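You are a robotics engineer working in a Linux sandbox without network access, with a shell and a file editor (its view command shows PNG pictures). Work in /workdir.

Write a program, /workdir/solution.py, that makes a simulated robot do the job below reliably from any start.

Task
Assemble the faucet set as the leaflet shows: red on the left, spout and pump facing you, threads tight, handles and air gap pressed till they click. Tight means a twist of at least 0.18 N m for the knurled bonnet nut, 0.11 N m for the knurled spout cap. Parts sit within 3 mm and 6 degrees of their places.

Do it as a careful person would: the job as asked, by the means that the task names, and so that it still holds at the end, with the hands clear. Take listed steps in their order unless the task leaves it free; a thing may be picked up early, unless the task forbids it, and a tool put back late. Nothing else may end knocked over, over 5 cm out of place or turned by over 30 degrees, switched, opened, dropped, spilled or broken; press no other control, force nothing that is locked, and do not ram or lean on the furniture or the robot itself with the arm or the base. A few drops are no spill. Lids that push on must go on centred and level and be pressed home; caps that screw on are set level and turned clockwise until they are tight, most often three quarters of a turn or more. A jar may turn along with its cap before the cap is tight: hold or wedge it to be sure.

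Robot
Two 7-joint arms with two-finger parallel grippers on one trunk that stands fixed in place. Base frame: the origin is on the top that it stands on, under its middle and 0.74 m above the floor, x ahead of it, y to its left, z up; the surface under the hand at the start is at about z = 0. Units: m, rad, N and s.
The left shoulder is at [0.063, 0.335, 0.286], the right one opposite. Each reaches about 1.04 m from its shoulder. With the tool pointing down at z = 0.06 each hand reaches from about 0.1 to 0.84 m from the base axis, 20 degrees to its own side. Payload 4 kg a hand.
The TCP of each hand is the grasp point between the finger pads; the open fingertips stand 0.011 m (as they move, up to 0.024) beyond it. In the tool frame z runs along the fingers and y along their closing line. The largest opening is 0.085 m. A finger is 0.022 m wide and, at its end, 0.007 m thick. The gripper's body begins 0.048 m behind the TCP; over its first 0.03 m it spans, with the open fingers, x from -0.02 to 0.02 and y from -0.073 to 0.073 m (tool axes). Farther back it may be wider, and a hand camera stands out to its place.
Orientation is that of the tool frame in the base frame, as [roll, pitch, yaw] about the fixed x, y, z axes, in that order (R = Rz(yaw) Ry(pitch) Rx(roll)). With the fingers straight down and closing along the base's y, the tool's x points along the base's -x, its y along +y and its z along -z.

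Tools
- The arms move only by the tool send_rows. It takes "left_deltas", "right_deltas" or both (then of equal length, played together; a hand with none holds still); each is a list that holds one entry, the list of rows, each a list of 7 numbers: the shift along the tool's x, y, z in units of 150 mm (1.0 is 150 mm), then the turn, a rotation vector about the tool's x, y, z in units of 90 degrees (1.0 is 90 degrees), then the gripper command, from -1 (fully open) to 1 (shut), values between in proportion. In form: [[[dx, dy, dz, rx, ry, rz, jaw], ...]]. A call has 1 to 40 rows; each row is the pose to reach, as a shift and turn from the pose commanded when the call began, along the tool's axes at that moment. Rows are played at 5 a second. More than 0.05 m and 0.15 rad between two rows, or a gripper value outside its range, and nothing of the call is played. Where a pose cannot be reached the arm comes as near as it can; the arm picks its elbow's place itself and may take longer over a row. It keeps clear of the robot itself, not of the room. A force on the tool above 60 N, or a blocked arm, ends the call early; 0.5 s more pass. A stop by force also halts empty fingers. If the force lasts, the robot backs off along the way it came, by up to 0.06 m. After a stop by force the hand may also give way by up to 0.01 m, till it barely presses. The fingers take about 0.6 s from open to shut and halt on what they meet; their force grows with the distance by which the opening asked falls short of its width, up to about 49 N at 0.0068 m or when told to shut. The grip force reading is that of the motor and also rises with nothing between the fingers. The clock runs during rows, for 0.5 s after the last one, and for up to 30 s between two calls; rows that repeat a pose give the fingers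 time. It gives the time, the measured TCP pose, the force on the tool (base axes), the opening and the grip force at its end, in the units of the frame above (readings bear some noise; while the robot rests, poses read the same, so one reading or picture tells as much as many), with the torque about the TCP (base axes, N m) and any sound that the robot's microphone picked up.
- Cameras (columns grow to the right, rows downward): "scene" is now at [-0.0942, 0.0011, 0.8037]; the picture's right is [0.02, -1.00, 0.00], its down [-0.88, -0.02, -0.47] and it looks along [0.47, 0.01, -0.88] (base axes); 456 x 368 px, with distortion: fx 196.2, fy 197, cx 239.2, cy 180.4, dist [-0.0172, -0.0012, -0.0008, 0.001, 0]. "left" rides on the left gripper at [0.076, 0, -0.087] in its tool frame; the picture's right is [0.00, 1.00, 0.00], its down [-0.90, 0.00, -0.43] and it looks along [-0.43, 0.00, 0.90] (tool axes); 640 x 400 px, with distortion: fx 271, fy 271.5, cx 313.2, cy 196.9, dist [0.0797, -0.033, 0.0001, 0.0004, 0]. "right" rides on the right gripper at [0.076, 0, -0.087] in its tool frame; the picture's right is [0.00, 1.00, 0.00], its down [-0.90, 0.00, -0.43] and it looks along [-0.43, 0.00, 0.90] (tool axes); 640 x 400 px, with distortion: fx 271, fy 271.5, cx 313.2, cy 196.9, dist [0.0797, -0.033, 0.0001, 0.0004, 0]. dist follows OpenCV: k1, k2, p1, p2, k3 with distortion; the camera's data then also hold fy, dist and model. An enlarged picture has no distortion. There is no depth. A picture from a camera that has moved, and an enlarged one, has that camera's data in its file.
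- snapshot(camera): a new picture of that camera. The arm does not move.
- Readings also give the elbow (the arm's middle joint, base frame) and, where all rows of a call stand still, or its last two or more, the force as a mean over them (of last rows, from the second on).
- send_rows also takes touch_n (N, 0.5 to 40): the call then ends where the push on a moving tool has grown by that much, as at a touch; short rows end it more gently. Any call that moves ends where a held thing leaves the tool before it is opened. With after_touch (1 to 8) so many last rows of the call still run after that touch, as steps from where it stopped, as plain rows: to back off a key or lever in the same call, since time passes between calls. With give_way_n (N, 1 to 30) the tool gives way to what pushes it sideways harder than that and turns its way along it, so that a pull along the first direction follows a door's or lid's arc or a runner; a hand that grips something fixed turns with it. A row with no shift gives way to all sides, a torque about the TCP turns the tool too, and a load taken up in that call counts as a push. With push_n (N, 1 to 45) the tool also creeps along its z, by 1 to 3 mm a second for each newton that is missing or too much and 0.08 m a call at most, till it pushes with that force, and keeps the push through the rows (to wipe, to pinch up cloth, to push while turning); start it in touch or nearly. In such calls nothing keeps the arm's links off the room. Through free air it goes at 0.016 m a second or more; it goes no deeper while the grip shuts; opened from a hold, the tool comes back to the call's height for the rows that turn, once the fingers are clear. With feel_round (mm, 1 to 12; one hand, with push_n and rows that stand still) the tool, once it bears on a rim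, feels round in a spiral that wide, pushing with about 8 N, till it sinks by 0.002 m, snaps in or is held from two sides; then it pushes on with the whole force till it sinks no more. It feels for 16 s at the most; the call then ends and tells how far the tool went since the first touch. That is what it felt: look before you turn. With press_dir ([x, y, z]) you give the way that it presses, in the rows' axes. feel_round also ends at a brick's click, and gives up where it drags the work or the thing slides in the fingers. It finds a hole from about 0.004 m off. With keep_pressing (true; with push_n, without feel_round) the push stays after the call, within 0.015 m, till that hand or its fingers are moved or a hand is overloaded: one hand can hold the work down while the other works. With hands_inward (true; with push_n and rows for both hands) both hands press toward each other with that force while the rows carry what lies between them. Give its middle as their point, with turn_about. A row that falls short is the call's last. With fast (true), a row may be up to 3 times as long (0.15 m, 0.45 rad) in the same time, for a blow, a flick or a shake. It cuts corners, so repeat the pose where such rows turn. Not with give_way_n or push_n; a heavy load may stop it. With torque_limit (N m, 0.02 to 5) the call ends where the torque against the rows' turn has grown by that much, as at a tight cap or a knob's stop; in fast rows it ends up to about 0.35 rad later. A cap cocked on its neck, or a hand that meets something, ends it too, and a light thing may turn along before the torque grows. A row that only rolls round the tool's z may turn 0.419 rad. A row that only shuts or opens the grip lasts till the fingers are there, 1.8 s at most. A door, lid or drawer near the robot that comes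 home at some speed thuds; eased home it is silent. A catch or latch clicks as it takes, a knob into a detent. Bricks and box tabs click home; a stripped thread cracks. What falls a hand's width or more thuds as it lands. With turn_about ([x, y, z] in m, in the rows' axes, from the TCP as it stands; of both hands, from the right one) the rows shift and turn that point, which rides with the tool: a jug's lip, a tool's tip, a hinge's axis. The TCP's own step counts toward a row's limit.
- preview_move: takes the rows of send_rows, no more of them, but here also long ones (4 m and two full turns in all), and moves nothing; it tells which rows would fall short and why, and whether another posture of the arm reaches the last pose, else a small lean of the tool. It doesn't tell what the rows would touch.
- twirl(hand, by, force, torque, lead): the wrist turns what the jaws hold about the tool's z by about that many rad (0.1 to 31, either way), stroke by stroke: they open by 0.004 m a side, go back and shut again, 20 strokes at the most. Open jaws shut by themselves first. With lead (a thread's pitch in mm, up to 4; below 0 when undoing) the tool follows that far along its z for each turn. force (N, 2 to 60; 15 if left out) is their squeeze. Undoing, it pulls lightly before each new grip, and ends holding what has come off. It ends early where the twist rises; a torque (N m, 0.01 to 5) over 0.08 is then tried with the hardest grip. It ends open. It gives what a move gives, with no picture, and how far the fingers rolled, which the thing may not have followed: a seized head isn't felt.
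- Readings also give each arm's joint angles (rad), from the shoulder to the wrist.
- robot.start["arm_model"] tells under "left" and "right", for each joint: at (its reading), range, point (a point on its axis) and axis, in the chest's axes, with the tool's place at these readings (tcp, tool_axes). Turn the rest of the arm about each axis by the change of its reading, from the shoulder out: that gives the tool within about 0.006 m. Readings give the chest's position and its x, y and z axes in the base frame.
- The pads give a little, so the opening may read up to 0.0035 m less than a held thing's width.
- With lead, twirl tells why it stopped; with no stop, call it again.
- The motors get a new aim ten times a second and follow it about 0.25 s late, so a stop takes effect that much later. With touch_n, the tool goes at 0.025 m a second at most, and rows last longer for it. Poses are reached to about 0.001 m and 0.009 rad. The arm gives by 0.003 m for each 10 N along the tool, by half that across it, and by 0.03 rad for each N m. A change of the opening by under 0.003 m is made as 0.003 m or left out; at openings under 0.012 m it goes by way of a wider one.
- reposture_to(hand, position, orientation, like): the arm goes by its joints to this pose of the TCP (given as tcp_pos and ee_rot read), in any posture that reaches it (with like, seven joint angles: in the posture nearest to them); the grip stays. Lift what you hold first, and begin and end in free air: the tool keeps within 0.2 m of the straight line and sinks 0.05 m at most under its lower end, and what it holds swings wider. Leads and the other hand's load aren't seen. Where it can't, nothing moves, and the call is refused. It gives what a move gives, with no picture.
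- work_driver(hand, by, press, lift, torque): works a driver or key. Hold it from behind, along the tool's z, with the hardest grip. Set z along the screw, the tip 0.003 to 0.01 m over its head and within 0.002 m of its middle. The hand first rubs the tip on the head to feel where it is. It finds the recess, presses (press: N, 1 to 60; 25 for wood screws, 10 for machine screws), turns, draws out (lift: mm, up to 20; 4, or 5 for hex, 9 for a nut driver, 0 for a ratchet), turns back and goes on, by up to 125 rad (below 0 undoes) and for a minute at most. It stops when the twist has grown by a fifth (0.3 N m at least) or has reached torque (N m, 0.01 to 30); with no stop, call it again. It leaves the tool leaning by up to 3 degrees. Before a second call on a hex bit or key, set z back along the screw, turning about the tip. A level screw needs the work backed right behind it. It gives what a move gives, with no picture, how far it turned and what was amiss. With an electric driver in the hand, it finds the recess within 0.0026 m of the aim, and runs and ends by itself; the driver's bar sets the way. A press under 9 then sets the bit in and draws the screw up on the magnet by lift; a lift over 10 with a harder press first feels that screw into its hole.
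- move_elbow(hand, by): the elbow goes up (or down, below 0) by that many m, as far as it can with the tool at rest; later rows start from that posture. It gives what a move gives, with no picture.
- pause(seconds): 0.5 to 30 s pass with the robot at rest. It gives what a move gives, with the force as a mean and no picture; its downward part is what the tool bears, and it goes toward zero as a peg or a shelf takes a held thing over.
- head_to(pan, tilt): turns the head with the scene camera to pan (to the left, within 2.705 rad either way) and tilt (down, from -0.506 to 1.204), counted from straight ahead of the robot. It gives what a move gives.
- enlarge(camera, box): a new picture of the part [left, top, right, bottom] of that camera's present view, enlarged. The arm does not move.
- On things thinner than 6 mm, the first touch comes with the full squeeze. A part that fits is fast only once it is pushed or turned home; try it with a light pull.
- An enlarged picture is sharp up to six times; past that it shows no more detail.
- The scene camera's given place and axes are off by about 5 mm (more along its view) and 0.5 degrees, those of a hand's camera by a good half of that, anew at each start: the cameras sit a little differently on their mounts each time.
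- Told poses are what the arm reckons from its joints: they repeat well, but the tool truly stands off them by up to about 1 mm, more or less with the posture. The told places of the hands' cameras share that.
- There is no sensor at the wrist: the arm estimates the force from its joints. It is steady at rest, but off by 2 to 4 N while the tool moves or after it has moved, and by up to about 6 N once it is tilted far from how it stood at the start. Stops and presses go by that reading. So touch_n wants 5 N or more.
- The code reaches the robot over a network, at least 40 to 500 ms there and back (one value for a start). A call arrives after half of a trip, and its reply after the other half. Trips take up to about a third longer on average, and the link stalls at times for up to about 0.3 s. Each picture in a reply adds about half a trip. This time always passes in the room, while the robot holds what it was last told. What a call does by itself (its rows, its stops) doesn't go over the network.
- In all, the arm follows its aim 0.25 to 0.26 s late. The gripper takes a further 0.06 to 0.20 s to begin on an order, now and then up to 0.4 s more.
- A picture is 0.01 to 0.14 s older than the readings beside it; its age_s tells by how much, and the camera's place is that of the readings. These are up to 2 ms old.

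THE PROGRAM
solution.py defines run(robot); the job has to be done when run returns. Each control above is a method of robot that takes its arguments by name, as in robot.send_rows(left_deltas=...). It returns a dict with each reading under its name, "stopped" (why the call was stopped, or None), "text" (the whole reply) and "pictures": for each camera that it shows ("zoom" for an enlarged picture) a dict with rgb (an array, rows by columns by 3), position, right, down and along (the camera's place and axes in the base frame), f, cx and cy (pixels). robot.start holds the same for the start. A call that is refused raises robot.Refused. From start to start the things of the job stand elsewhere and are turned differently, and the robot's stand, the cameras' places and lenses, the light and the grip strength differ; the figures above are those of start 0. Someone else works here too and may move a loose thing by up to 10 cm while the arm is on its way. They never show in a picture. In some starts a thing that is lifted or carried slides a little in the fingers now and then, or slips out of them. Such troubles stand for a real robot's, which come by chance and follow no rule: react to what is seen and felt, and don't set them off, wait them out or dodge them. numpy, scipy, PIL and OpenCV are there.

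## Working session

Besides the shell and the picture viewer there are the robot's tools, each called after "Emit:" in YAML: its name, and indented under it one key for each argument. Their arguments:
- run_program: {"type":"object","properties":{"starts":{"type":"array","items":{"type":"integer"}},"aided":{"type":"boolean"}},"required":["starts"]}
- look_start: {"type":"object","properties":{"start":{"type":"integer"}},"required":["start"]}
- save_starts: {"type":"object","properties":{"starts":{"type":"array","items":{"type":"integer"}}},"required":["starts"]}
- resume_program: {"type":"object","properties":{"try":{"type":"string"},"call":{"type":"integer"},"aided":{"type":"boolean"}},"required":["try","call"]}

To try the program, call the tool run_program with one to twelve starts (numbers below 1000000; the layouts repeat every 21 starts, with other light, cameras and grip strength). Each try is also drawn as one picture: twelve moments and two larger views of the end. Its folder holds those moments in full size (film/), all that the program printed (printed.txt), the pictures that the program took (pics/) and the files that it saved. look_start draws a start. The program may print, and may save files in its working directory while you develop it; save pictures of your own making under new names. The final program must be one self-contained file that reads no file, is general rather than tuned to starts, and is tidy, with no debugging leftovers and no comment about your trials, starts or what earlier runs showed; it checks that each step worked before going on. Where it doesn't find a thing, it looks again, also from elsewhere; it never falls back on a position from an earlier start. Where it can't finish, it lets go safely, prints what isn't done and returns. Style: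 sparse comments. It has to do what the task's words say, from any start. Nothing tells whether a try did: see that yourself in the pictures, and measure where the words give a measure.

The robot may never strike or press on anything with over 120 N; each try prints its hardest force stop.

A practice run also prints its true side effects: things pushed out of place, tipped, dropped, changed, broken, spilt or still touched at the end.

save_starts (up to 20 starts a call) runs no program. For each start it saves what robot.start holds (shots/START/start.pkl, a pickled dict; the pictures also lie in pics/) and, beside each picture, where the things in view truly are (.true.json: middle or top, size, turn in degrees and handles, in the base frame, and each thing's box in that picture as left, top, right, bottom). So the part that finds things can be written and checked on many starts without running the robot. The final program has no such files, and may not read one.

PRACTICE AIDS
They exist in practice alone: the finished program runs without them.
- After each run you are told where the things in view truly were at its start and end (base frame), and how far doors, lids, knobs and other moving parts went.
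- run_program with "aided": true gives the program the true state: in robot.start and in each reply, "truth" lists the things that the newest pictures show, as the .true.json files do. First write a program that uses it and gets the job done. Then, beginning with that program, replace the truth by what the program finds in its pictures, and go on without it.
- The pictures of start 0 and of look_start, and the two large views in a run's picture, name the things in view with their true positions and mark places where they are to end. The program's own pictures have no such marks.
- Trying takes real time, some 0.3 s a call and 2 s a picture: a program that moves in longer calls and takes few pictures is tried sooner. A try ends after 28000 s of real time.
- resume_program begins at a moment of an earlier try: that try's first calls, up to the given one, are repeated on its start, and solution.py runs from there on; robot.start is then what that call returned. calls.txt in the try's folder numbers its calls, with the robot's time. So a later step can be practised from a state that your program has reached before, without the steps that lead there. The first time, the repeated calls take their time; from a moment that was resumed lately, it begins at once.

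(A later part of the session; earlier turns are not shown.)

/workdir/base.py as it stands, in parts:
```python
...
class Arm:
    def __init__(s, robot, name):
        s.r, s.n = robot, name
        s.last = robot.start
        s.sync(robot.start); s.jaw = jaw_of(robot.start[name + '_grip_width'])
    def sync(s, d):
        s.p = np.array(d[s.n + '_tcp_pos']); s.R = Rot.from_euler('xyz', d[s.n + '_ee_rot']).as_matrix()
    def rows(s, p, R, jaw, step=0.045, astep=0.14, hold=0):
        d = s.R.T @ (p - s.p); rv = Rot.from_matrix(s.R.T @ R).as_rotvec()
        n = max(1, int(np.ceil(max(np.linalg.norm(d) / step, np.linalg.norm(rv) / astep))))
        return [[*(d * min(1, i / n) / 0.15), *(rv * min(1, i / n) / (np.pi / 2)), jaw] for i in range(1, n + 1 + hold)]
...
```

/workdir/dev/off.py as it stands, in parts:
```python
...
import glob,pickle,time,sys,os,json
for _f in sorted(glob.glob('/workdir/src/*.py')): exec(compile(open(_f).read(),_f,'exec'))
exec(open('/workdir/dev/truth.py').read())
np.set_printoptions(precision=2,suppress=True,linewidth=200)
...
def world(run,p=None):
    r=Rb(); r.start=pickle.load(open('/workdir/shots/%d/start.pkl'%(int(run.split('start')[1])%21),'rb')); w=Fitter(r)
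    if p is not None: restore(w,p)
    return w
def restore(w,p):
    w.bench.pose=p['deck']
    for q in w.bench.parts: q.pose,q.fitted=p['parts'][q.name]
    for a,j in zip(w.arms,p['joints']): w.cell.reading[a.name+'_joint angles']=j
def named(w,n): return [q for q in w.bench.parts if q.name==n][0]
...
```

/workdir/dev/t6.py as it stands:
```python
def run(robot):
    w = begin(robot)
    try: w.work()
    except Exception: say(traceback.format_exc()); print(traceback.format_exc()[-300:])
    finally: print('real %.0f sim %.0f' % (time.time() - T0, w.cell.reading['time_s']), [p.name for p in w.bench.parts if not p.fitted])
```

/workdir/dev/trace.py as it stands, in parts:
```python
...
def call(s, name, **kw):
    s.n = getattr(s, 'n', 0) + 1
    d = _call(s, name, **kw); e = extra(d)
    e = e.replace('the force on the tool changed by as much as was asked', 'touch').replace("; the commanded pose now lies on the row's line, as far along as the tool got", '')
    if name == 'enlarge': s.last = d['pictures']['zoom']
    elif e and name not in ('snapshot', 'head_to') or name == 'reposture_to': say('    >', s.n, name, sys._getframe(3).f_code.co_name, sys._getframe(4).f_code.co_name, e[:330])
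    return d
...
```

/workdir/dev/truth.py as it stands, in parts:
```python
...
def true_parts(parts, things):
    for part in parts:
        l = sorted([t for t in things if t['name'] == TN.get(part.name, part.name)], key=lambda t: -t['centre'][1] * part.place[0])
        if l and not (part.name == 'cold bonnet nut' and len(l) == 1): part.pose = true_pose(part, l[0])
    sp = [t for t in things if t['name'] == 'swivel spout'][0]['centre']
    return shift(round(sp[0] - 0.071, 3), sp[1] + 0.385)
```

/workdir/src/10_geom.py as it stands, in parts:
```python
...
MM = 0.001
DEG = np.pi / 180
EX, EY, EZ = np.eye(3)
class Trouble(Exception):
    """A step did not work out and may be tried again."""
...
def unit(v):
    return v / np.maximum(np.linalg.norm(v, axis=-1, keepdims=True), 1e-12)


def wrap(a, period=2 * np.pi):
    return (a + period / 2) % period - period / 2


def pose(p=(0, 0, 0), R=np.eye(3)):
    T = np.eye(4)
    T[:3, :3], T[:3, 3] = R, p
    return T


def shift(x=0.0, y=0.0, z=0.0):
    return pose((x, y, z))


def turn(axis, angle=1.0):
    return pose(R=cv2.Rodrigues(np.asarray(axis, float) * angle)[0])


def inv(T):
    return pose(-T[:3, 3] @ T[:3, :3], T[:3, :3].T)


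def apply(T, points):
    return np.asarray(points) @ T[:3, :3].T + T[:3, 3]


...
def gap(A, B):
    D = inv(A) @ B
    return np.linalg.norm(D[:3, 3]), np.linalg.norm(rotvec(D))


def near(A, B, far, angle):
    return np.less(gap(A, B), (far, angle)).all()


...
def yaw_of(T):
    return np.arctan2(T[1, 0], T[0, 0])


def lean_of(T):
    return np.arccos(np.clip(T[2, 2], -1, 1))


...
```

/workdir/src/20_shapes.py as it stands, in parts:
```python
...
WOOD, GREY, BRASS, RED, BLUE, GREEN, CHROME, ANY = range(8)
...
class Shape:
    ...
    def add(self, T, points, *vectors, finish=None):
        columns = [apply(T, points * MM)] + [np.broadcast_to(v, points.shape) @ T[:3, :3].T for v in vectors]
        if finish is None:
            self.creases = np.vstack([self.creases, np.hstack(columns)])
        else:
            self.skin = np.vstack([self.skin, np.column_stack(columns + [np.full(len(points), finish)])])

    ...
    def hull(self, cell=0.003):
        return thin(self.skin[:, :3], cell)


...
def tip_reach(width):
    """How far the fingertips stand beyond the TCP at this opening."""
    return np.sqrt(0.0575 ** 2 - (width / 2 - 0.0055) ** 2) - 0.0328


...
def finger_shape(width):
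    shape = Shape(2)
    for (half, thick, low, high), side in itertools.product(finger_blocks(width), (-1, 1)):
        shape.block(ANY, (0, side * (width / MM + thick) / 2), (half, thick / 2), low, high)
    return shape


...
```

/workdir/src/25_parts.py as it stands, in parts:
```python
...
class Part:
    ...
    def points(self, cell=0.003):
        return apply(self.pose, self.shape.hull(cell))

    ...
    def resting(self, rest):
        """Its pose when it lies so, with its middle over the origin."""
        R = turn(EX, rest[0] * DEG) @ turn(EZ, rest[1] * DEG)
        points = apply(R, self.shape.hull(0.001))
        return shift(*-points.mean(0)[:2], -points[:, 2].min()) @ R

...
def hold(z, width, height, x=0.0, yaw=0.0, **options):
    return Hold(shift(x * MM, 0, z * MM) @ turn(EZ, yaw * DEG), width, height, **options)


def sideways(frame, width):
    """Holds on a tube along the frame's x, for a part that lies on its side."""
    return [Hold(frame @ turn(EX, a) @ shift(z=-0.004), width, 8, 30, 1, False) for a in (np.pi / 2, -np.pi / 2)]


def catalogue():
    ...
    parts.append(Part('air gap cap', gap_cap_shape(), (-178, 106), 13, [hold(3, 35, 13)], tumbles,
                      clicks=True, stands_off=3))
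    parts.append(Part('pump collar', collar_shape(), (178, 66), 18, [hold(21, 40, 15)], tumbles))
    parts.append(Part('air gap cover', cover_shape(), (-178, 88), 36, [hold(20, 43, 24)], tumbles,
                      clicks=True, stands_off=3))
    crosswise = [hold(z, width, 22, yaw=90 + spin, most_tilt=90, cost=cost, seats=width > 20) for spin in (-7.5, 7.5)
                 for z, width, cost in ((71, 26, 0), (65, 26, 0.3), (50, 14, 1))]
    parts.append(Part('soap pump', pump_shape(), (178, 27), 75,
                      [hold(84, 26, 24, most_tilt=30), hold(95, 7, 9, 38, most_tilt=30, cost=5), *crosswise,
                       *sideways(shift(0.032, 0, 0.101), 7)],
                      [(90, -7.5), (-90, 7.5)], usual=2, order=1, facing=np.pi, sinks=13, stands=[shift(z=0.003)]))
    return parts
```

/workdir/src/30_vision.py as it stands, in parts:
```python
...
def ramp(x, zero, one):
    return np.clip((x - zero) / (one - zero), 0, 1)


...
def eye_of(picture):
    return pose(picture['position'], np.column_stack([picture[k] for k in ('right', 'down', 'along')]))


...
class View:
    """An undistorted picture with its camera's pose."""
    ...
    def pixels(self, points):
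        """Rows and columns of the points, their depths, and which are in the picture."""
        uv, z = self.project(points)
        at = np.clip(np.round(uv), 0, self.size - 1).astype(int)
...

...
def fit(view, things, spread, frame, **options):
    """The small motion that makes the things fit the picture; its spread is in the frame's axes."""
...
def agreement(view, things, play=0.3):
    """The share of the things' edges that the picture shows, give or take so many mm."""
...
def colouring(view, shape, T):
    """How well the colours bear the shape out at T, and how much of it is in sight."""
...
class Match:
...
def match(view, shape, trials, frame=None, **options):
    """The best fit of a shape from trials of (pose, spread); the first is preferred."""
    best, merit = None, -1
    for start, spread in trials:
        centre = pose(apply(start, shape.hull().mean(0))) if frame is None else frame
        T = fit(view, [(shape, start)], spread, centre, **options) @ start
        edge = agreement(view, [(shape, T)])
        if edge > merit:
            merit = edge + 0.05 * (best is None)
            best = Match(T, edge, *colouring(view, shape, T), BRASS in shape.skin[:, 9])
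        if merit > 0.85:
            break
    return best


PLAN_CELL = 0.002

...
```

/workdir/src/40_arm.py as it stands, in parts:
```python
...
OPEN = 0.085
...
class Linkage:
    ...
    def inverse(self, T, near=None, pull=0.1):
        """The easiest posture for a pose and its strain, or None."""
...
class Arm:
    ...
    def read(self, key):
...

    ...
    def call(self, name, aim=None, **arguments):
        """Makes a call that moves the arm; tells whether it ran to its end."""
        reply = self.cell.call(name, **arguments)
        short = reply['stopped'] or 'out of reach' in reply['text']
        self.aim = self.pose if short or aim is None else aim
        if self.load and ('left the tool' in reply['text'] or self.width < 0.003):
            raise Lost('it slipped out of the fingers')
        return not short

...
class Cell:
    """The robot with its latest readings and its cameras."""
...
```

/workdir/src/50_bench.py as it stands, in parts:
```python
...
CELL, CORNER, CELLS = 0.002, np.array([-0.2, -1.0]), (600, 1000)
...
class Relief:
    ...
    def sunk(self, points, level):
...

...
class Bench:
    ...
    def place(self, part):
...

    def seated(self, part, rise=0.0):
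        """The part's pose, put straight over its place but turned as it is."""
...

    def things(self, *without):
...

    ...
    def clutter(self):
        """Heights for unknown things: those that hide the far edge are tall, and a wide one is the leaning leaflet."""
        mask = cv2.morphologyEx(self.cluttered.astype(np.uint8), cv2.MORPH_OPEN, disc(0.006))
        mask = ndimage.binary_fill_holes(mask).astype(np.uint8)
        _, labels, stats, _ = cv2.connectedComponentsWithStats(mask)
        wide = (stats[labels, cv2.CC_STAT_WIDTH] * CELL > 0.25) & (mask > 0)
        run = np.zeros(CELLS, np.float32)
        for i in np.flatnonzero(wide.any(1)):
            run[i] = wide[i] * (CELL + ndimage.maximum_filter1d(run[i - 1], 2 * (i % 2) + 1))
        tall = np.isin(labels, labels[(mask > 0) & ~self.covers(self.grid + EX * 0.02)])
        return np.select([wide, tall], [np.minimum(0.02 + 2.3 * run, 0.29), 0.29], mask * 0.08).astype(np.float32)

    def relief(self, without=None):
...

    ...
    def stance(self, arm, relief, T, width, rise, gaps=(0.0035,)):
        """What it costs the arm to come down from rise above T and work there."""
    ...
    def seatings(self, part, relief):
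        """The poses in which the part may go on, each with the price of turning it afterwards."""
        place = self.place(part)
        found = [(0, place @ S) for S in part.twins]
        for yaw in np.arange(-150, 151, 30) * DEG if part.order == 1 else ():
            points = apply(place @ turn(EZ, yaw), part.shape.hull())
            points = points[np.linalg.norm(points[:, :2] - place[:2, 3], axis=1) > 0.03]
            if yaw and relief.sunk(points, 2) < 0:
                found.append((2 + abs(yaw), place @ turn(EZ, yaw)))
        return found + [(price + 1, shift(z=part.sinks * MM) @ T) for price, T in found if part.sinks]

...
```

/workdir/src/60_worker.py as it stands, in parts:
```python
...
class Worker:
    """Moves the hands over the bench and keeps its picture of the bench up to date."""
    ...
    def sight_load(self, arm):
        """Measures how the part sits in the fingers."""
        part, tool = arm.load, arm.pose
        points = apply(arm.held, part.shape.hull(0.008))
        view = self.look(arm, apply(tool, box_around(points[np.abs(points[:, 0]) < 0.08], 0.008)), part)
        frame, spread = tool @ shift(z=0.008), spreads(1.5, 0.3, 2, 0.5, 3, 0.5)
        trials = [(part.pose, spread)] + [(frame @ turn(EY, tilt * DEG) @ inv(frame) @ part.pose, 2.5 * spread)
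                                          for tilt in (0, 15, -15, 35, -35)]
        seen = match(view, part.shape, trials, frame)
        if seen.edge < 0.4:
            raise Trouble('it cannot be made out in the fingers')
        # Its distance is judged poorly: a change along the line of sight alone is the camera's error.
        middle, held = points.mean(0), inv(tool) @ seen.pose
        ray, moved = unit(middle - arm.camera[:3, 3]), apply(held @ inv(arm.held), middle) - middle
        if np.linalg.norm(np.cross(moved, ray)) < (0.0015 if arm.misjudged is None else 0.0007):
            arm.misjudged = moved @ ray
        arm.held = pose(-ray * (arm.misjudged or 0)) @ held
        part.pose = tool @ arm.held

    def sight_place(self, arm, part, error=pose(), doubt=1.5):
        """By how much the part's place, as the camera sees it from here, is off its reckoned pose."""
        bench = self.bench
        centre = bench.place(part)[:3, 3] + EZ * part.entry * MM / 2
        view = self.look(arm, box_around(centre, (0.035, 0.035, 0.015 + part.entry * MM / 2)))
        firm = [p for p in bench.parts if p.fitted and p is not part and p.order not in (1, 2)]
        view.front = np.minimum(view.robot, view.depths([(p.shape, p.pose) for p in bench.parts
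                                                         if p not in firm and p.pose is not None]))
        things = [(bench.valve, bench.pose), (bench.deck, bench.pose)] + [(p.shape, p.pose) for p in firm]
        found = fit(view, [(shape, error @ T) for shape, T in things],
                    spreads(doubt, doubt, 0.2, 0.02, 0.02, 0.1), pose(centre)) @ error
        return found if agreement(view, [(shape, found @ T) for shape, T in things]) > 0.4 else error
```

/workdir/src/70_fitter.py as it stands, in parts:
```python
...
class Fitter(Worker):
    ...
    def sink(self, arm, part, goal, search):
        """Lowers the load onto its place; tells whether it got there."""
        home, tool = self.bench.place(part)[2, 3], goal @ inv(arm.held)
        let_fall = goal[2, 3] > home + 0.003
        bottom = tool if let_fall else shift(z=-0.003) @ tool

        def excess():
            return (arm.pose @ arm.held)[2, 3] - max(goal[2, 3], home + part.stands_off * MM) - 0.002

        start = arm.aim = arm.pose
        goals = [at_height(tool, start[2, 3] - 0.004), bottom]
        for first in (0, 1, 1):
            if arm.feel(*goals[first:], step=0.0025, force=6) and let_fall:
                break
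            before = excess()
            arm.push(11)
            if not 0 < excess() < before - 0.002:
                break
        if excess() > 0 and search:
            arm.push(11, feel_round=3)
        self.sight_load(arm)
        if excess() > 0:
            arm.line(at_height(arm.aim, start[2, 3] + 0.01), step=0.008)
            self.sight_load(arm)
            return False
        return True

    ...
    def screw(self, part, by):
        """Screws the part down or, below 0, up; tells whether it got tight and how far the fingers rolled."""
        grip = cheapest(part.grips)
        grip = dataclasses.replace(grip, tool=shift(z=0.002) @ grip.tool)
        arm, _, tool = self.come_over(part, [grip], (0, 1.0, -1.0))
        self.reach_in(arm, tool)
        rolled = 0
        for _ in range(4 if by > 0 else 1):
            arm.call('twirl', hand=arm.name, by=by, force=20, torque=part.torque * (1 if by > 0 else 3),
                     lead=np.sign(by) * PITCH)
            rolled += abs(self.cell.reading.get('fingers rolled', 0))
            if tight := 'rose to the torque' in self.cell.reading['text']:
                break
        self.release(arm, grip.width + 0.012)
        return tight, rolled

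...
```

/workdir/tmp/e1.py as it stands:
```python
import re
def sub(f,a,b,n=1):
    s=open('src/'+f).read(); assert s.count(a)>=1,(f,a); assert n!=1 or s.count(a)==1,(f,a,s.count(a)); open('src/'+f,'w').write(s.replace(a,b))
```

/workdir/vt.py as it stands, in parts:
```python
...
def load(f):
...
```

```bash
cd /workdir && cat > tmp/e2.py <<'E'
exec(open('tmp/e1.py').read())
sub('50_bench.py',"""        mask = cv2.morphologyEx(self.cluttered""","""        if self.pose is None:
            return np.zeros(CELLS, np.float32)
        mask = cv2.morphologyEx(self.cluttered""")
E
python3 tmp/e2.py
cat > dev/mock.py <<'E'
"""A crude kinematic stand-in for the robot, to catch Python errors. usage: mock.py layout [fault ...]"""
import sys, os, json, pickle, glob, time
os.makedirs('/workdir/tmp/mock', exist_ok=True); os.chdir('/workdir/tmp/mock')
for f in glob.glob('*'): os.remove(f)
for _f in sorted(glob.glob('/workdir/src/*.py')) + ['/workdir/dev/truth.py', '/workdir/dev/trace.py', '/workdir/dev/t6.py']: exec(compile(open(_f).read(), _f, 'exec'))
RGB = np.array([(150, 122, 82), (150, 150, 150), (205, 160, 60), (170, 30, 30), (40, 60, 170), (30, 130, 60), (190, 190, 195), (45, 45, 45)], float)
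class Mock:
    class Refused(Exception): pass
    def __init__(s, n, faults):
        s.start = pickle.load(open(f'/workdir/shots/{n}/start.pkl', 'rb')); s.faults = faults
        for p in s.start['pictures'].values(): p['rgb'] = np.full_like(p['rgb'], (170, 140, 95))
        s.c = Cell(s); s.b = Bench(s.c.arms); s.r = {k: v for k, v in s.start.items() if k != 'pictures'}; s.c.reading = s.r
        th = list({(t['name'], tuple(t['centre'])): t for cam in ('scene', 'left', 'right') for t in json.load(open(f'/workdir/shots/{n}/pics/000_{cam}.true.json'))['things']}.values())
        s.b.pose = true_parts(s.b.parts, th); s.A = {a.name: a for a in s.c.arms}; s.eye = eye_of(s.start['pictures']['scene']); s.carried = 0
    def out(s, text='', stopped=None, **k): s.r['time_s'] += 1; return dict(s.r, text=text, stopped=stopped, **k)
    def put(s, a, T, q=None):
        q = a.links.inverse(T, a.joints, 1.0)[0] if q is None else q
        if q is not None: s.r[a.name + '_joint angles'] = q
        s.r[a.name + '_tcp_pos'] = T[:3, 3]; s.r[a.name + '_ee_rot'] = Rotation.from_matrix(T[:3, :3]).as_euler('xyz'); a.aim = T
        if a.load: a.load.pose = T @ a.held
    def settle(s, p):
        pl = s.b.place(p)
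        if np.linalg.norm((p.pose - pl)[:2, 3]) < .004 and lean_of(p.pose) < .1: p.pose = s.b.seated(p, 0 if p.fitted else p.stands_off * MM)
        else: p.pose = shift(z=-p.points(.001)[:, 2].min()) @ p.pose
    def jaw(s, a, w):
        if a.load and w > a.width + .002: p, a.load = a.load, None; s.settle(p)
        if not a.load and w < a.width:
            for p in s.b.parts:
                P = apply(inv(a.pose), p.points(.001)); P = P[(abs(P[:, 0]) < .011) & (abs(P[:, 2] - tip_reach(a.width / 2) + .018) < .018) & (abs(P[:, 1]) < a.width / 2)]
                if len(P) > 5 and np.ptp(P[:, 1]) > w:
                    a.load, a.held = p, shift(y=-(P[:, 1].min() + P[:, 1].max()) / 2) @ inv(a.pose) @ p.pose; s.r[a.name + '_grip_width'] = np.ptp(P[:, 1]); s.carried = 0
        if not a.load: s.r[a.name + '_grip_width'] = w
    def send_rows(s, left_deltas=None, right_deltas=None, push_n=0, **k):
        a = s.A['left' if left_deltas else 'right']; rows = np.array((left_deltas or right_deltas)[0]); T0 = a.aim
        D = np.diff(np.vstack([np.zeros(7), rows]), axis=0)
        assert len(rows) <= 40 and np.linalg.norm(D[:, :3], axis=1).max() * .15 < .0501, 'row too long'
        T = T0 @ pose(rows[-1, :3] * .15) @ turn(rows[-1, 3:6], np.pi / 2); stop = None; text = ''
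        if push_n and a.load: T = shift(z=-.01) @ T
        if a.load:
            P, pl = T @ a.held, s.b.place(a.load)
            low = pl[2, 3] + a.load.stands_off * MM - P[2, 3] if np.linalg.norm((P - pl)[:2, 3]) < .004 else -apply(P, a.load.shape.hull())[:, 2].min()
            if low > 0: T = shift(z=low) @ T; stop = 'touch' if 'touch_n' in k else None
        elif push_n > 20:
            for p in s.b.parts:
                if p.clicks and np.linalg.norm((p.pose - T)[:2, 3]) < .01: p.fitted = True; s.settle(p); text = 'heard: snap'
        s.put(a, T); s.jaw(a, (1 - rows[-1, 6]) / 2 * OPEN)
        if a.load and len(rows) > 6 and T[2, 3] > .15 and (f := next((f for f in s.faults if f in a.load.name), None)):
            s.faults.remove(f); p, a.load = a.load, None; rng = np.random.default_rng(len(f))
            p.pose = pose(apply(s.b.pose, (-.15, rng.uniform(-.2, .2), 0))) @ turn(EZ, rng.uniform(0, 6)) @ p.resting(p.rests[-1]); s.r[a.name + '_grip_width'] = 0.; stop = text = 'left the tool'
        return s.out(text, stop)
    def reposture_to(s, hand, position, orientation, like): s.put(s.A[hand], pose(position, Rotation.from_euler('xyz', orientation).as_matrix()), np.array(like)); return s.out()
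    def twirl(s, hand, by, **k):
        for p in s.b.parts:
            if p.torque and np.linalg.norm((p.pose - s.A[hand].pose)[:2, 3]) < .01: p.fitted = by > 0; s.settle(p)
        return s.out('rose to the torque', **{'fingers rolled': 18})
    def head_to(s, **k): return s.out()
    def pause(s, **k): return s.out()
    def snapshot(s, camera): return s.out(pictures={camera: s.start['pictures'][camera]})
    def enlarge(s, camera, box):
        L = s.start['pictures'][camera]; H, W = L['rgb'].shape[:2]; k = W / (box[2] - box[0]) * 1.0
        eye = s.eye if camera == 'scene' else s.A[camera].pose @ s.A[camera].camera
        pic = dict(rgb=np.full((H, W, 3), (170, 140, 95), np.uint8), position=eye[:3, 3], right=eye[:3, 0], down=eye[:3, 1], along=eye[:3, 2], f=L['f'] * k, cx=(L['cx'] - box[0]) * k, cy=(L['cy'] - box[1]) * k)
        v = View(pic, eye, np.zeros(2)); things = s.b.things() + [(finger_shape(a.width), a.pose) for a in s.A.values()]
        im = pic['rgb'].astype(float); Z = np.full((H, W), 9.)
        for sh, T in things:
            P = apply(T, sh.skin[:, :3]); N = sh.skin[:, 3:6] @ T[:3, :3].T; (y, x), z, ins = v.pixels(P); ins &= (N * (P - eye[:3, 3])).sum(1) < 0
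            if not ins.any(): continue
            col = RGB[sh.skin[:, 9].astype(int)] * (.72 + N @ (.14, .1, .3))[:, None]; r = int(.5 * sh.step * MM * v.f / np.median(z[ins]) + .6)
            o = np.flatnonzero(ins); o = o[np.argsort(-z[o])]
            for dy, dx in itertools.product(range(-r, r + 1), repeat=2):
                yy, xx = np.clip(y[o] + dy, 0, H - 1), np.clip(x[o] + dx, 0, W - 1); m = z[o] < Z[yy, xx]; Z[yy[m], xx[m]] = z[o][m]; im[yy[m], xx[m]] = col[o][m]
        pic['rgb'] = np.clip(im, 0, 255).astype(np.uint8)
        return s.out(pictures={'zoom': pic})
Worker.find_mount = lambda w, a: None
m = Mock(int(sys.argv[1]), sys.argv[2:]); run(m)
print('true off', [(p.name, np.round(gap(p.pose, m.b.place(p))[0] / MM)) for p in m.b.parts if gap(p.pose, m.b.place(p))[0] > .001])
E
(OMP_NUM_THREADS=1 timeout 550 python3 dev/mock.py 1 2>&1 | tail -20); grep -E '!!!!|=====|survey|review' tmp/mock/log.txt | cut -c1-200 | tail -30
```

```text
/workdir/src/50_bench.py:145: RuntimeWarning: invalid value encountered in arccos
  price += 0.6 * np.arccos(-T[2, 2]) ** 2 + 20 * max(np.linalg.norm(T[:3, 3] - arm.links.shoulder) - 0.68, 0)
hot cartridge: it does not go on
hot cartridge: it does not go on
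hot cartridge: it does not go on
hot cartridge: it does not go on
deck plate: it does not go on
hot bonnet nut: it does not sit right
hot bonnet nut: the hot bonnet nut is nowhere to be seen
hot bonnet nut: the hot bonnet nut is nowhere to be seen
hot bonnet nut: the hot bonnet nut is nowhere to be seen
hot bonnet nut: the hot bonnet nut is nowhere to be seen
hot bonnet nut: the hot bonnet nut is nowhere to be seen
Not done, since it gave up on the hot bonnet nut: hot bonnet nut, cold bonnet nut, spout, spout cap, hot handle, cold handle, air gap cap, pump collar, air gap cover, soap pump, last look
real 113 sim 750 ['hot bonnet nut', 'cold bonnet nut', 'spout', 'spout cap', 'hot handle', 'cold handle', 'air gap cap', 'pump collar', 'air gap cover', 'soap pump']
true off [('hot bonnet nut', np.float64(356.0)), ('cold bonnet nut', np.float64(230.0)), ('spout', np.float64(425.0)), ('spout cap', np.float64(524.0)), ('hot handle', np.float64(201.0)), ('cold handle', np.float64(151.0)), ('air gap cap', np.float64(631.0)), ('pump collar', np.float64(253.0)), ('air gap cover', np.float64(160.0)), ('soap pump', np.float64(249.0))]
48 t48 survey hot cartridge  | cold cartridge  | deck plate  | hot bonnet nut  | cold bonnet nut  | spout  | spout cap  | hot handle  | cold handle  | air gap cap  | pump collar  | air gap cover  | so
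===== hot cartridge real 24
!!!!! 105 hot cartridge it does not go on
===== hot cartridge real 30
!!!!! 169 hot cartridge it does not go on
===== hot cartridge real 35
!!!!! 231 hot cartridge it does not go on
===== hot cartridge real 41
!!!!! 289 hot cartridge it does not go on
===== hot cartridge real 47
===== cold cartridge real 49
===== deck plate real 52
!!!!! 416 deck plate it does not go on
===== deck plate real 61
===== hot bonnet nut real 66
!!!!! 498 hot bonnet nut it does not sit right
===== hot bonnet nut real 70
!!!!! 551 hot bonnet nut the hot bonnet nut is nowhere to be seen
===== hot bonnet nut real 81
!!!!! 597 hot bonnet nut the hot bonnet nut is nowhere to be seen
===== hot bonnet nut real 89
!!!!! 646 hot bonnet nut the hot bonnet nut is nowhere to be seen
===== hot bonnet nut real 97
!!!!! 695 hot bonnet nut the hot bonnet nut is nowhere to be seen
===== hot bonnet nut real 105
!!!!! 744 hot bonnet nut the hot bonnet nut is nowhere to be seen
```

```bash
cd /workdir && cat > tmp/e2.py <<'E'
exec(open('tmp/e1.py').read())
sub('50_bench.py',"0.6 * np.arccos(-T[2, 2]) ** 2","0.6 * (np.pi - lean_of(T)) ** 2")
E
python3 tmp/e2.py; grep -A22 -m1 '===== hot cart' tmp/mock/log.txt | cut -c1-170;  grep -B14 -m1 'does not sit' tmp/mock/log.txt | cut -c1-170
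```

```text
===== hot cartridge real 24
    > 51 reposture_to jump travel 
54 t54 confirm True like 0.83 1.00 1.00 
58 t58 confirm True like 0.84 1.00 1.00 
58 t58 approach left w14 open 28 tilt 0 cost 0.0 0.0 seats True at [414.3 337.1  59.1] slide [0. 0. 0.]
60 t60 reach_in miss [0. 0. 0.]
64 load w14.0 moved [0.4 0.1 0.3] [-0.1 -0.6 -0. ] b0.3 like 0.87 1.00 0.67 
67 load w14.0 moved [-0.1  0.  -0. ] [-0.1 -0.2 -0. ] b-0.1 like 0.90 1.00 0.67 
68 t68 sight_place shift [ 1.3 -0.2  0. ] 0.61
71 load w14.0 moved [-0. -0.  0.] [-0.  -0.1 -0. ] b-0.1 like 0.91 1.00 0.67 
72 t72 sight_place shift [ 1.4 -0.2  0.1] 0.60
    feel went [  0.1  -0.  -28.8] tip 128.0 foot 96.2 F [0. 0. 0.]
    push went [0. 0. 0.] tip 128.0 foot 96.2 F [0. 0. 0.]
75 load w14.0 moved [-0.3 -0.1 -0.2] [ 0.1 -0.8  0. ] b-0.2 like 0.94 1.00 0.52 
77 load w14.0 moved [0.3 0.1 0.2] [-0.1  0.8 -0. ] b-0.2 like 0.90 1.00 0.67 
77 t77 sink False tilt 1 off [ 0.1 -0.  41.2] F [0. 0. 0.] None
80 load w14.0 moved [ 0. -0.  0.] [-0.  0. -0.] b-0.1 like 0.91 1.00 0.67 
81 t81 sight_place shift [ 1.3 -0.3  0.1] 0.61
84 load w14.0 moved [-0. -0. -0.] [-0.  0. -0.] b-0.1 like 0.91 1.00 0.67 
85 t85 sight_place shift [ 1.4 -0.3  0.1] 0.60
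    feel went [  0.1   0.  -28.8] tip 128.0 foot 96.2 F [0. 0. 0.]
    push went [0. 0. 0.] tip 128.0 foot 96.2 F [0. 0. 0.]
    push went [0. 0. 0.] tip 128.0 foot 96.2 F [0. 0. 0.]
471 t471 confirm True like 0.79 1.00 1.00 
475 t475 confirm True like 0.79 1.00 1.00 
475 t475 approach left w40 open 54 tilt 14 cost 1.5 0.5 seats True at [ 199.6 -312.7   30.2] slide [0. 0. 0.]
477 t477 reach_in miss [-0.  0.  0.]
481 load w40.5 moved [0.5 0.  0.3] [-0.  -1.2  0. ] b0.8 like 0.66 0.99 0.98 
484 load w40.5 moved [-0. -0. -0.] [ 0. -0.  0.] b0.9 like 0.69 1.00 0.98 
485 t485 sight_place shift [ 0.7 -0.5  0.1] 0.54
488 load w40.5 moved [ 0. -0.  0.] [-0.  0.  0.] b0.8 like 0.69 1.00 0.98 
489 t489 sight_place shift [ 1.3 -0.6  0.1] 0.52
    feel went [  0.5  -0.1 -55.2] tip 113.7 foot 108.1 F [0. 0. 0.]
    push went [  0.   0. -10.] tip 103.7 foot 98.1 F [0. 0. 0.]
492 load w40.5 moved [-1.   0.  -2.4] [-0.   1.6  0. ] b0.8 like 0.65 0.82 0.55 
492 t492 sink True tilt 14 off [ -0.    0.2 -10.4] F [0. 0. 0.] None
498 inspect False like 0.37 0.29 0.82 / 0.37 0.09 0.97 off [-2.2  4.4 19.5] lean 2.5 yaw -150.0 None
!!!!! 498 hot bonnet nut it does not sit right
```

```bash
cd /workdir && sed -i 's/max(goal\[2, 3\], home + part.stands_off \* MM) - 0.002/max(goal[2, 3], home + part.stands_off * MM) - 0.003/' src/70_fitter.py && sed -i 's/\[:2, 3\]) < .004/[:2, 3]) < .008/g; s/^Worker.find_mount = .*/Worker.find_mount = lambda w, a: None; Match.plausible = property(lambda m: m.edge > .45 and m.colour > .25 and m.share > .1)/; s/r = int(.5 \* sh.step \* MM \* v.f \/ np.median(z\[ins\]) + .6)/r = int(.42 * sh.step * MM * v.f \/ np.median(z[ins]) + .55)/' dev/mock.py && (OMP_NUM_THREADS=1 timeout 550 python3 dev/mock.py 1 2>&1 | tail -20); grep -E '!!!!|review' tmp/mock/log.txt | cut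 -c1-200 | tail -30
```

```text
cold cartridge: it does not go on
cold cartridge: it does not go on
cold cartridge: it does not go on
cold cartridge: it does not go on
cold cartridge: it does not go on
cold cartridge: it does not go on
Not done, since it gave up on the cold cartridge: cold cartridge, deck plate, hot bonnet nut, cold bonnet nut, spout, spout cap, hot handle, cold handle, air gap cap, pump collar, air gap cover, soap pump, last look
real 62 sim 462 ['cold cartridge', 'deck plate', 'hot bonnet nut', 'cold bonnet nut', 'spout', 'spout cap', 'hot handle', 'cold handle', 'air gap cap', 'pump collar', 'air gap cover', 'soap pump']
true off [('cold cartridge', np.float64(275.0)), ('deck plate', np.float64(272.0)), ('hot bonnet nut', np.float64(356.0)), ('cold bonnet nut', np.float64(298.0)), ('spout', np.float64(425.0)), ('spout cap', np.float64(524.0)), ('hot handle', np.float64(201.0)), ('cold handle', np.float64(151.0)), ('air gap cap', np.float64(631.0)), ('pump collar', np.float64(253.0)), ('air gap cover', np.float64(160.0)), ('soap pump', np.float64(249.0))]
!!!!! 139 cold cartridge it does not go on
!!!!! 203 cold cartridge it does not go on
!!!!! 267 cold cartridge it does not go on
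!!!!! 329 cold cartridge it does not go on
!!!!! 389 cold cartridge it does not go on
!!!!! 450 cold cartridge it does not go on
```

```bash
cd /workdir && grep -A16 -m1 '===== cold cart' tmp/mock/log.txt | cut -c1-170
```

```text
===== cold cartridge real 26
81 t81 confirm True like 0.90 1.00 1.00 
85 t85 confirm True like 0.97 0.96 1.00 
85 t85 approach left w14 open 28 tilt 15 cost 0.2 0.0 seats True at [ 262.7 -172.    62.1] slide [0. 0. 0.]
87 t87 reach_in miss [0. 0. 0.]
91 load w14.0 moved [0.3 0.  0.2] [ 0.  -0.4  0. ] b1.4 like 0.89 0.99 0.56 
94 load w14.0 moved [19.   0.3 -2.5] [-0.4 31.8  0. ] b1.4 like 0.82 0.01 0.73 
98 load w14.0 moved [-18.4  -0.2   1.4] [  0.4 -31.9   0. ] b1.4 like 0.89 1.00 0.55 
101 load w14.0 moved [ 0.1 -0.   0.1] [0.1 0.3 0. ] b2.9 like 0.87 0.99 0.56 
102 t102 sight_place shift [ 0.1 -0.5  0. ] 0.72
105 load w14.0 moved [-0. -0. -0.] [ 0.  -0.4  0. ] b1.4 like 0.88 0.99 0.56 
106 t106 sight_place shift [ 0.1 -0.4  0.1] 0.67
    feel went [ -0.1  -0.1 -26.5] tip 130.8 foot 98.5 F [0. 0. 0.]
    push went [0. 0. 0.] tip 130.8 foot 98.5 F [0. 0. 0.]
109 load w14.0 moved [-0.3  0.  -0.2] [-0.1 -0.7 -0. ] b0.8 like 0.94 0.99 0.55 
111 load w14.0 moved [ 0.1 -0.   0. ] [0.3 1.2 0.1] b0.6 like 0.86 0.99 0.56 
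111 t111 sink False tilt 16 off [-0.1  0.  41.3] F [0. 0. 0.] None
```

```bash
cd /workdir && cat > tmp/e2.py <<'E'
exec(open('tmp/e1.py').read())
sub('70_fitter.py',"""            return (arm.pose @ arm.held)[2, 3] - max(goal[2, 3], home + part.stands_off * MM) - 0.003
""","""            return (arm.pose @ arm.held)[2, 3] - max(goal[2, 3], home + part.stands_off * MM) - slack
""")
sub('70_fitter.py',"""        let_fall = goal[2, 3] > home + 0.003
""","""        let_fall, slack = goal[2, 3] > home + 0.003, min((part.entry - part.stands_off) / 2, 6) * MM
""")
s=open('src/30_vision.py').read()
i=s.index("    best, merit = None, -1"); j=s.index("PLAN_CELL = ")
s=s[:i]+'''    best = None
    for i, (start, spread) in enumerate(trials):
        centre = pose(apply(start, shape.hull().mean(0))) if frame is None else frame
        T = fit(view, [(shape, start)], spread, centre, **options) @ start
        seen = Match(T, agreement(view, [(shape, T)]), *colouring(view, shape, T), BRASS in shape.skin[:, 9])
        if (merit := seen.edge * ramp(seen.colour, -0.5, 0.5) + 0.05 * (i == 0)) > (best[0] if best else -1):
            best = merit, seen
        if merit > 0.85:
            break
    return best[1]


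'''+s[j:]
open('src/30_vision.py','w').write(s)
s=open('src/60_worker.py').read()
i=s.index("        if seen.edge < 0.4:"); j=s.index("    def sight_place")
s=s[:i]+'''        if not near(part.pose, seen.pose, 0.004, 4 * DEG):
            seen = match(view, part.shape, [(seen.pose, spread)], frame)
        if seen.edge < 0.4 or seen.colour < 0.1:
            raise Trouble('it cannot be made out in the fingers')
        # Its distance is judged poorly, so a change along the line of sight alone counts for little.
        middle, held = points.mean(0), inv(tool) @ seen.pose
        ray, moved = unit(middle - arm.camera[:3, 3]), apply(held @ inv(arm.held), middle) - middle
        aside = np.linalg.norm(np.cross(moved, ray))
        if arm.misjudged is None:
            arm.misjudged = moved @ ray * (aside < 0.0015)
        doubted = 0.7 * (moved @ ray - arm.misjudged) * (aside < 0.0007)
        arm.held = pose(-ray * (arm.misjudged + doubted)) @ held
        part.pose = tool @ arm.held

'''+s[j:]
open('src/60_worker.py','w').write(s)
E
python3 tmp/e2.py; (OMP_NUM_THREADS=1 timeout 550 python3 dev/mock.py 1 2>&1 | tail -20); grep -E '!!!!|review' tmp/mock/log.txt | cut -c1-200 | tail -30
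```

```text
soap pump: there is no room to get at it
soap pump: there is no room to get at it
soap pump: there is no room to get at it
soap pump: there is no room to get at it
soap pump: there is no room to get at it
soap pump: there is no room to get at it
Not done, since it gave up on the soap pump: soap pump, last look
real 66 sim 508 []
true off []
!!!!! 492 soap pump there is no room to get at it
!!!!! 494 soap pump there is no room to get at it
!!!!! 496 soap pump there is no room to get at it
!!!!! 498 soap pump there is no room to get at it
!!!!! 500 soap pump there is no room to get at it
!!!!! 502 soap pump there is no room to get at it
```

```bash
cd /workdir && tail -22 tmp/mock/log.txt | cut -c1-160 | head -10; cat > tmp/p4.py <<'E'
exec(open('dev/off.py').read())
for s in (1,8,17):
    w=world('start%d'%s); b=w.bench
    th=json.load(open(f'shots/{s}/pics/000_scene.true.json'))['things']; b.pose=true_parts(b.parts,th)
    for p in b.parts: p.pose=b.place(p)
    p=b.parts[-1]; rel=b.relief(p)
    for g in p.grips:
        if g.seats:
            c=[[b.stance(a,rel,p.pose@turn(EZ,y*DEG)@g.tool,g.width,.08,(.005,)).cost for y in (-60,-30,0,30,60,90)] for a in w.arms]
            if np.isfinite(c).any(): print(s,g.width,g.tool[:3,3]/MM,g.tool[:3,2],'%.1f'%g.cost,np.array(c).ravel().round(1))
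E
python3 tmp/p4.py | head -40
```

```text
474 t474 reach_in miss [ 0. -0. -0.]
478 load w26.0 moved [ 0.6 -0.   0.4] [-0.1 -0.2 -0.1] b2.4 like 0.85 1.00 0.88 
481 load w26.0 moved [ 0.   0.3 -0.1] [-0.2 -0.1 -0.2] b2.4 like 0.86 1.00 0.96 
482 t482 sight_place shift [0.2 0.2 0.1] 0.82
485 load w26.0 moved [-0.  -0.1  0. ] [0.  0.  0.2] b2.4 like 0.85 1.00 0.96 
486 t486 sight_place shift [0.2 0.2 0.2] 0.83
    feel went [  0.1  -0.  -78.2] tip 116.4 foot 29.8 F [0. 0. 0.]
    push went [0. 0. 0.] tip 116.4 foot 29.8 F [0. 0. 0.]
489 load w26.0 moved [ 0.9 -0.1 -3. ] [ 0.1 -1.8 -0.3] b2.4 like 0.80 1.00 0.75 
489 t489 sink True tilt 15 off [-0.7 -0.5  5.1] F [0. 0. 0.] None
1 0.026000000000000002 [-11.1    0.   110.47] [ 0.5  -0.   -0.87] 0.4 [inf inf inf 0.5 0.2 0.3 inf inf inf inf inf inf]
1 0.026000000000000002 [ 11.1   -0.   110.47] [-0.5   0.   -0.87] 0.4 [inf inf inf inf inf inf 2.4 0.4 inf inf inf inf]
1 0.026000000000000002 [ -6.     0.   110.23] [ 0.26 -0.   -0.97] 0.1 [2.6 inf inf 0.8 0.  0.1 2.5 inf inf 1.1 3.1 0.3]
1 0.026000000000000002 [  6.    -0.   110.23] [-0.26  0.   -0.97] 0.1 [0.3 1.2 inf inf 2.6 0.3 0.1 0.8 inf inf 2.5 0.3]
1 0.026000000000000002 [  0.     0.   108.21] [ 0. -0. -1.] 0.0 [0.3 inf inf inf 0.3 0.  0.3 inf inf inf 0.8 0. ]
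1 0.026000000000000002 [ -0.    -0.   108.21] [ 0.  0. -1.] 0.0 [0.3 inf inf inf 0.3 0.  0.3 inf inf inf 0.3 0. ]
1 0.026000000000000002 [  6.     0.   110.23] [-0.26 -0.   -0.97] 0.1 [0.3 1.5 inf inf 2.6 0.3 0.1 0.8 inf inf 2.8 0.3]
1 0.026000000000000002 [ -6.    -0.   110.23] [ 0.26  0.   -0.97] 0.1 [2.5 inf inf 0.8 0.  0.1 2.5 inf inf 1.1 2.2 0.2]
1 0.026000000000000002 [ 11.1    0.   110.47] [-0.5  -0.   -0.87] 0.4 [inf inf inf inf inf inf 2.4 0.4 inf inf inf inf]
1 0.026000000000000002 [-11.1   -0.   110.47] [ 0.5   0.   -0.87] 0.4 [inf inf inf 0.4 0.2 0.3 inf inf inf inf inf inf]
1 0.007 [ 26.67   0.   121.86] [ 0.5  -0.   -0.87] 5.4 [0.2 0.8 2.8 inf inf inf 0.2 0.4 3.  inf inf inf]
1 0.007 [ 49.33  -0.   121.86] [-0.5   0.   -0.87] 5.4 [inf inf inf 2.9 inf inf 3.  0.2 0.2 2.7 inf inf]
1 0.007 [ 31.88   0.   121.67] [ 0.26 -0.   -0.97] 5.1 [0.1 0.4 0.9 inf inf inf 0.  0.  0.8 inf inf inf]
1 0.007 [ 44.12  -0.   121.67] [-0.26  0.   -0.97] 5.1 [0.3 0.6 0.7 inf inf inf 0.2 0.  0.3 inf inf inf]
1 0.007 [ 38.     0.   119.67] [ 0. -0. -1.] 5.0 [0.  0.4 0.9 inf inf inf 0.  0.  0.8 inf inf inf]
1 0.007 [ 38.    -0.   119.67] [ 0.  0. -1.] 5.0 [0.  0.1 0.3 inf inf inf 0.  0.  0.3 inf inf inf]
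1 0.007 [ 44.12   0.   121.67] [-0.26 -0.   -0.97] 5.1 [0.3 1.  0.7 inf inf inf 0.2 0.  0.3 inf inf inf]
1 0.007 [ 31.88  -0.   121.67] [ 0.26  0.   -0.97] 5.1 [0.  0.  0.8 inf inf inf 0.  0.  0.8 inf inf inf]
1 0.007 [ 49.33   0.   121.86] [-0.5  -0.   -0.87] 5.4 [inf inf inf 2.9 inf inf 3.  0.2 0.2 2.7 inf inf]
1 0.007 [ 26.67  -0.   121.86] [ 0.5   0.   -0.87] 5.4 [6.2 0.4 2.7 inf inf inf 6.2 0.4 3.  inf inf inf]
8 0.026000000000000002 [-11.1    0.   110.47] [ 0.5  -0.   -0.87] 0.4 [inf inf inf 0.6 0.2 0.2 inf inf inf inf inf inf]
8 0.026000000000000002 [ 11.1   -0.   110.47] [-0.5   0.   -0.87] 0.4 [0.3 inf inf inf inf inf inf inf inf inf inf inf]
8 0.026000000000000002 [ -6.     0.   110.23] [ 0.26 -0.   -0.97] 0.1 [2.5 inf inf 1.  0.  0.1 inf inf inf inf inf inf]
8 0.026000000000000002 [  6.    -0.   110.23] [-0.26  0.   -0.97] 0.1 [0.2 1.2 inf inf 2.8 0.4 inf inf inf inf 4.5 2.3]
8 0.026000000000000002 [  0.     0.   108.21] [ 0. -0. -1.] 0.0 [0.3 inf inf inf 0.3 0.1 inf inf inf inf inf inf]
8 0.026000000000000002 [ -0.    -0.   108.21] [ 0.  0. -1.] 0.0 [0.3 inf inf inf 0.3 0.1 inf inf inf inf inf inf]
8 0.026000000000000002 [  6.     0.   110.23] [-0.26 -0.   -0.97] 0.1 [0.2 1.2 inf inf 2.8 0.4 inf inf inf inf 5.1 2.4]
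8 0.026000000000000002 [ -6.    -0.   110.23] [ 0.26  0.   -0.97] 0.1 [2.5 inf inf 0.8 0.  0.1 inf inf inf inf inf inf]
8 0.026000000000000002 [ 11.1    0.   110.47] [-0.5  -0.   -0.87] 0.4 [0.3 inf inf inf inf inf inf inf inf inf inf inf]
8 0.026000000000000002 [-11.1   -0.   110.47] [ 0.5   0.   -0.87] 0.4 [inf inf inf 0.4 0.2 0.2 inf inf inf inf inf inf]
8 0.007 [ 26.67   0.   121.86] [ 0.5  -0.   -0.87] 5.4 [0.2 0.5 3.  inf inf inf 2.6 inf inf inf inf inf]
8 0.007 [ 49.33  -0.   121.86] [-0.5   0.   -0.87] 5.4 [0.3 inf inf inf inf inf inf inf 4.  4.  inf inf]
8 0.007 [ 31.88   0.   121.67] [ 0.26 -0.   -0.97] 5.1 [0.1 0.1 1.1 inf inf inf inf inf inf inf inf inf]
8 0.007 [ 44.12  -0.   121.67] [-0.26  0.   -0.97] 5.1 [0.1 0.5 inf inf inf inf inf inf inf inf inf inf]
8 0.007 [ 38.     0.   119.67] [ 0. -0. -1.] 5.0 [0.1 0.1 1.3 inf inf inf inf inf inf inf inf inf]
8 0.007 [ 38.    -0.   119.67] [ 0.  0. -1.] 5.0 [0.1 0.1 0.4 inf inf inf inf inf inf inf inf inf]
8 0.007 [ 44.12   0.   121.67] [-0.26 -0.   -0.97] 5.1 [0.1 0.5 inf inf inf inf inf inf inf inf inf inf]
8 0.007 [ 31.88  -0.   121.67] [ 0.26  0.   -0.97] 5.1 [0.1 0.  0.8 inf inf inf inf inf inf inf inf inf]
8 0.007 [ 49.33   0.   121.86] [-0.5  -0.   -0.87] 5.4 [0.3 inf inf inf inf inf inf inf 4.  4.  inf inf]
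8 0.007 [ 26.67  -0.   121.86] [ 0.5   0.   -0.87] 5.4 [6.2 0.4 2.7 inf inf inf 8.6 inf inf inf inf inf]
```

```bash
cd /workdir && cat > tmp/e2.py <<'E'
exec(open('tmp/e1.py').read())
sub('25_parts.py',"""                      [hold(84, 26, 24, most_tilt=30), hold(95, 7, 9, 38, most_tilt=30, cost=5), *crosswise,
                       *sideways(shift(0.032, 0, 0.101), 7)],""","""                      [*[hold(84, 26, 24, yaw=yaw, most_tilt=30, cost=abs(yaw) / 100) for yaw in (0, 30, -30)],
                       hold(95, 7, 9, 38, most_tilt=30, cost=5), *crosswise, *sideways(shift(0.032, 0, 0.101), 7)],""")
sub('50_bench.py',"""        for yaw in np.arange(-150, 151, 30) * DEG if part.order == 1 else ():
            points = apply(place @ turn(EZ, yaw), part.shape.hull())
            points = points[np.linalg.norm(points[:, :2] - place[:2, 3], axis=1) > 0.03]
            if yaw and relief.sunk(points, 2) < 0:
                found.append((2 + abs(yaw), place @ turn(EZ, yaw)))
""","""        arm = part.shape.hull()[np.linalg.norm(part.shape.hull()[:, :2], axis=1) > 0.03]
        for way in (1, -1) if part.order == 1 else ():
            yaws = itertools.takewhile(lambda yaw: relief.sunk(apply(place @ turn(EZ, yaw), arm), 2) < 0,
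                                       way * np.arange(15, 166, 15) * DEG)
            found += [(2 + abs(yaw), place @ turn(EZ, yaw)) for yaw in list(yaws)[1::2]]
""")
sub('50_bench.py',"        arm = part.shape.hull()[","        jutting = part.shape.hull()[")
sub('50_bench.py',"turn(EZ, yaw), arm), 2)","turn(EZ, yaw), jutting), 2)")
E
python3 tmp/e2.py; cat > tmp/p4.py <<'E'
exec(open('dev/off.py').read())
seen=set()
for s in range(21):
    w=world('start%d'%s); b=w.bench
    th=json.load(open(f'shots/{s}/pics/000_scene.true.json'))['things']; b.pose=true_parts(b.parts,th)
    key=tuple(b.pose[:2,3].round(2))
    if key in seen: continue
    seen.add(key)
    for p in b.parts: p.pose=b.place(p)
    p=b.parts[-1]; rel=b.relief(p); out={}
    for price,T in b.seatings(p,rel):
        if T[2,3]>.03: continue
        ang=wrap(yaw_of(b.place(p))-yaw_of(T))
        out[round(-ang/DEG)]=round(float(min(g.cost+max(b.stance(a,rel,T@turn(EZ,y)@g.tool,g.width,.08,(.005,)).cost for y in np.linspace(0,ang,4)) for a in w.arms for g in p.grips if g.seats and g.tool[2,2]<-.8)),1)
    print(np.array(key),out)
E
OMP_NUM_THREADS=1 python3 tmp/p4.py & (OMP_NUM_THREADS=1 timeout 550 python3 dev/mock.py 0 2>&1 | tail -20); wait
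```

```text
[0.36 0.05] {0: 1.1, 30: 1.1, 60: 1.1, -30: 1.7, -60: 1.7, -90: 1.7, -120: 1.7, -150: 5.4}
[0.36 0.  ] {0: 1.1, 30: 1.1, 60: 1.1, -30: 1.2, -60: 1.2, -90: 1.6, -120: 1.5, -150: 5.3}
[ 0.36 -0.1 ] {0: 1.1, 30: 1.1, 60: 1.1, -30: 1.2, -60: 1.2, -90: 1.2, -120: 1.2, -150: 5.3}
[ 0.32 -0.05] {0: 1.1, 30: 1.1, 60: 1.2, -30: 1.2, -60: 1.2, -90: 1.2, -120: 1.3, -150: 5.3}
[0.36 0.2 ] {0: 1.1, 30: 1.1, 60: 1.1, -30: 1.6, -60: 1.6, -90: 1.6, -120: 1.6, -150: 5.4}
[0.32 0.2 ] {0: 1.1, 30: 1.1, 60: 1.1, -30: 5.6, -60: 5.6, -90: 5.6, -120: 6.0, -150: 5.6}
[ 0.36 -0.2 ] {0: 1.1, 30: 1.1, 60: 1.1, -30: 1.2, -60: 1.2, -90: 1.2, -120: 1.2, -150: 5.3}
[0.36 0.1 ] {0: 1.1, 30: 1.1, 60: 1.1, -30: 1.7, -60: 1.7, -90: 1.7, -120: 1.7, -150: 5.4}
hot bonnet nut: it does not sit right
hot bonnet nut: the hot bonnet nut is nowhere to be seen
hot bonnet nut: the hot bonnet nut is nowhere to be seen
hot bonnet nut: the hot bonnet nut is nowhere to be seen
hot bonnet nut: the hot bonnet nut is nowhere to be seen
hot bonnet nut: the hot bonnet nut is nowhere to be seen
Not done, since it gave up on the hot bonnet nut: hot bonnet nut, cold bonnet nut, spout, spout cap, hot handle, cold handle, air gap cap, pump collar, air gap cover, soap pump, last look
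real 77 sim 418 ['hot bonnet nut', 'cold bonnet nut', 'spout', 'spout cap', 'hot handle', 'cold handle', 'air gap cap', 'pump collar', 'air gap cover', 'soap pump']
true off [('hot bonnet nut', np.float64(277.0)), ('cold bonnet nut', np.float64(229.0)), ('spout', np.float64(425.0)), ('spout cap', np.float64(535.0)), ('hot handle', np.float64(164.0)), ('cold handle', np.float64(312.0)), ('air gap cap', np.float64(476.0)), ('pump collar', np.float64(231.0)), ('air gap cover', np.float64(381.0)), ('soap pump', np.float64(122.0))]
```

```bash
cd /workdir && grep -B12 -A4 -m1 'does not sit' tmp/mock/log.txt | cut -c1-170
```

```text
138 t138 reach_in miss [-0.  0. -0.]
142 load w40.5 moved [-0.  0. -0.] [-0.   0.1 -0. ] b-0.7 like 0.76 1.00 0.99 
    > 145 reposture_to jump travel 
146 load w40.5 moved [-0.1  0.   0. ] [ 0.   0.1 -0. ] b-0.7 like 0.82 1.00 0.99 
147 t147 sight_place shift [ 1.3 -0.2  0.1] 0.69
150 load w40.5 moved [ 0. -0.  0.] [-0.  -0.1  0. ] b-0.7 like 0.82 1.00 0.99 
151 t151 sight_place shift [ 1.2 -0.1  0.1] 0.61
    feel went [ -0.    0.1 -55.2] tip 111.1 foot 108.1 F [0. 0. 0.]
    push went [  0.   0. -10.] tip 101.1 foot 98.1 F [0. 0. 0.]
154 load w40.5 moved [-2.   0.   0.8] [ 0.   6.7 -0. ] b-0.7 like 0.77 0.95 0.46 / 0.88 0.99 0.43 
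154 t154 sink True tilt 0 off [  0.9   0.  -13.8] F [0. 0. 0.] None
160 inspect False like 0.36 0.18 0.87 / 0.87 0.12 1.00 off [-0.   0.1  4.1] lean 0.0 yaw -180.0 None
!!!!! 160 hot bonnet nut it does not sit right
===== hot bonnet nut real 34
    > 168 reposture_to jump travel 
169 t169 confirm False like 0.39 0.13 0.92 
    > 191 reposture_to jump travel 
```

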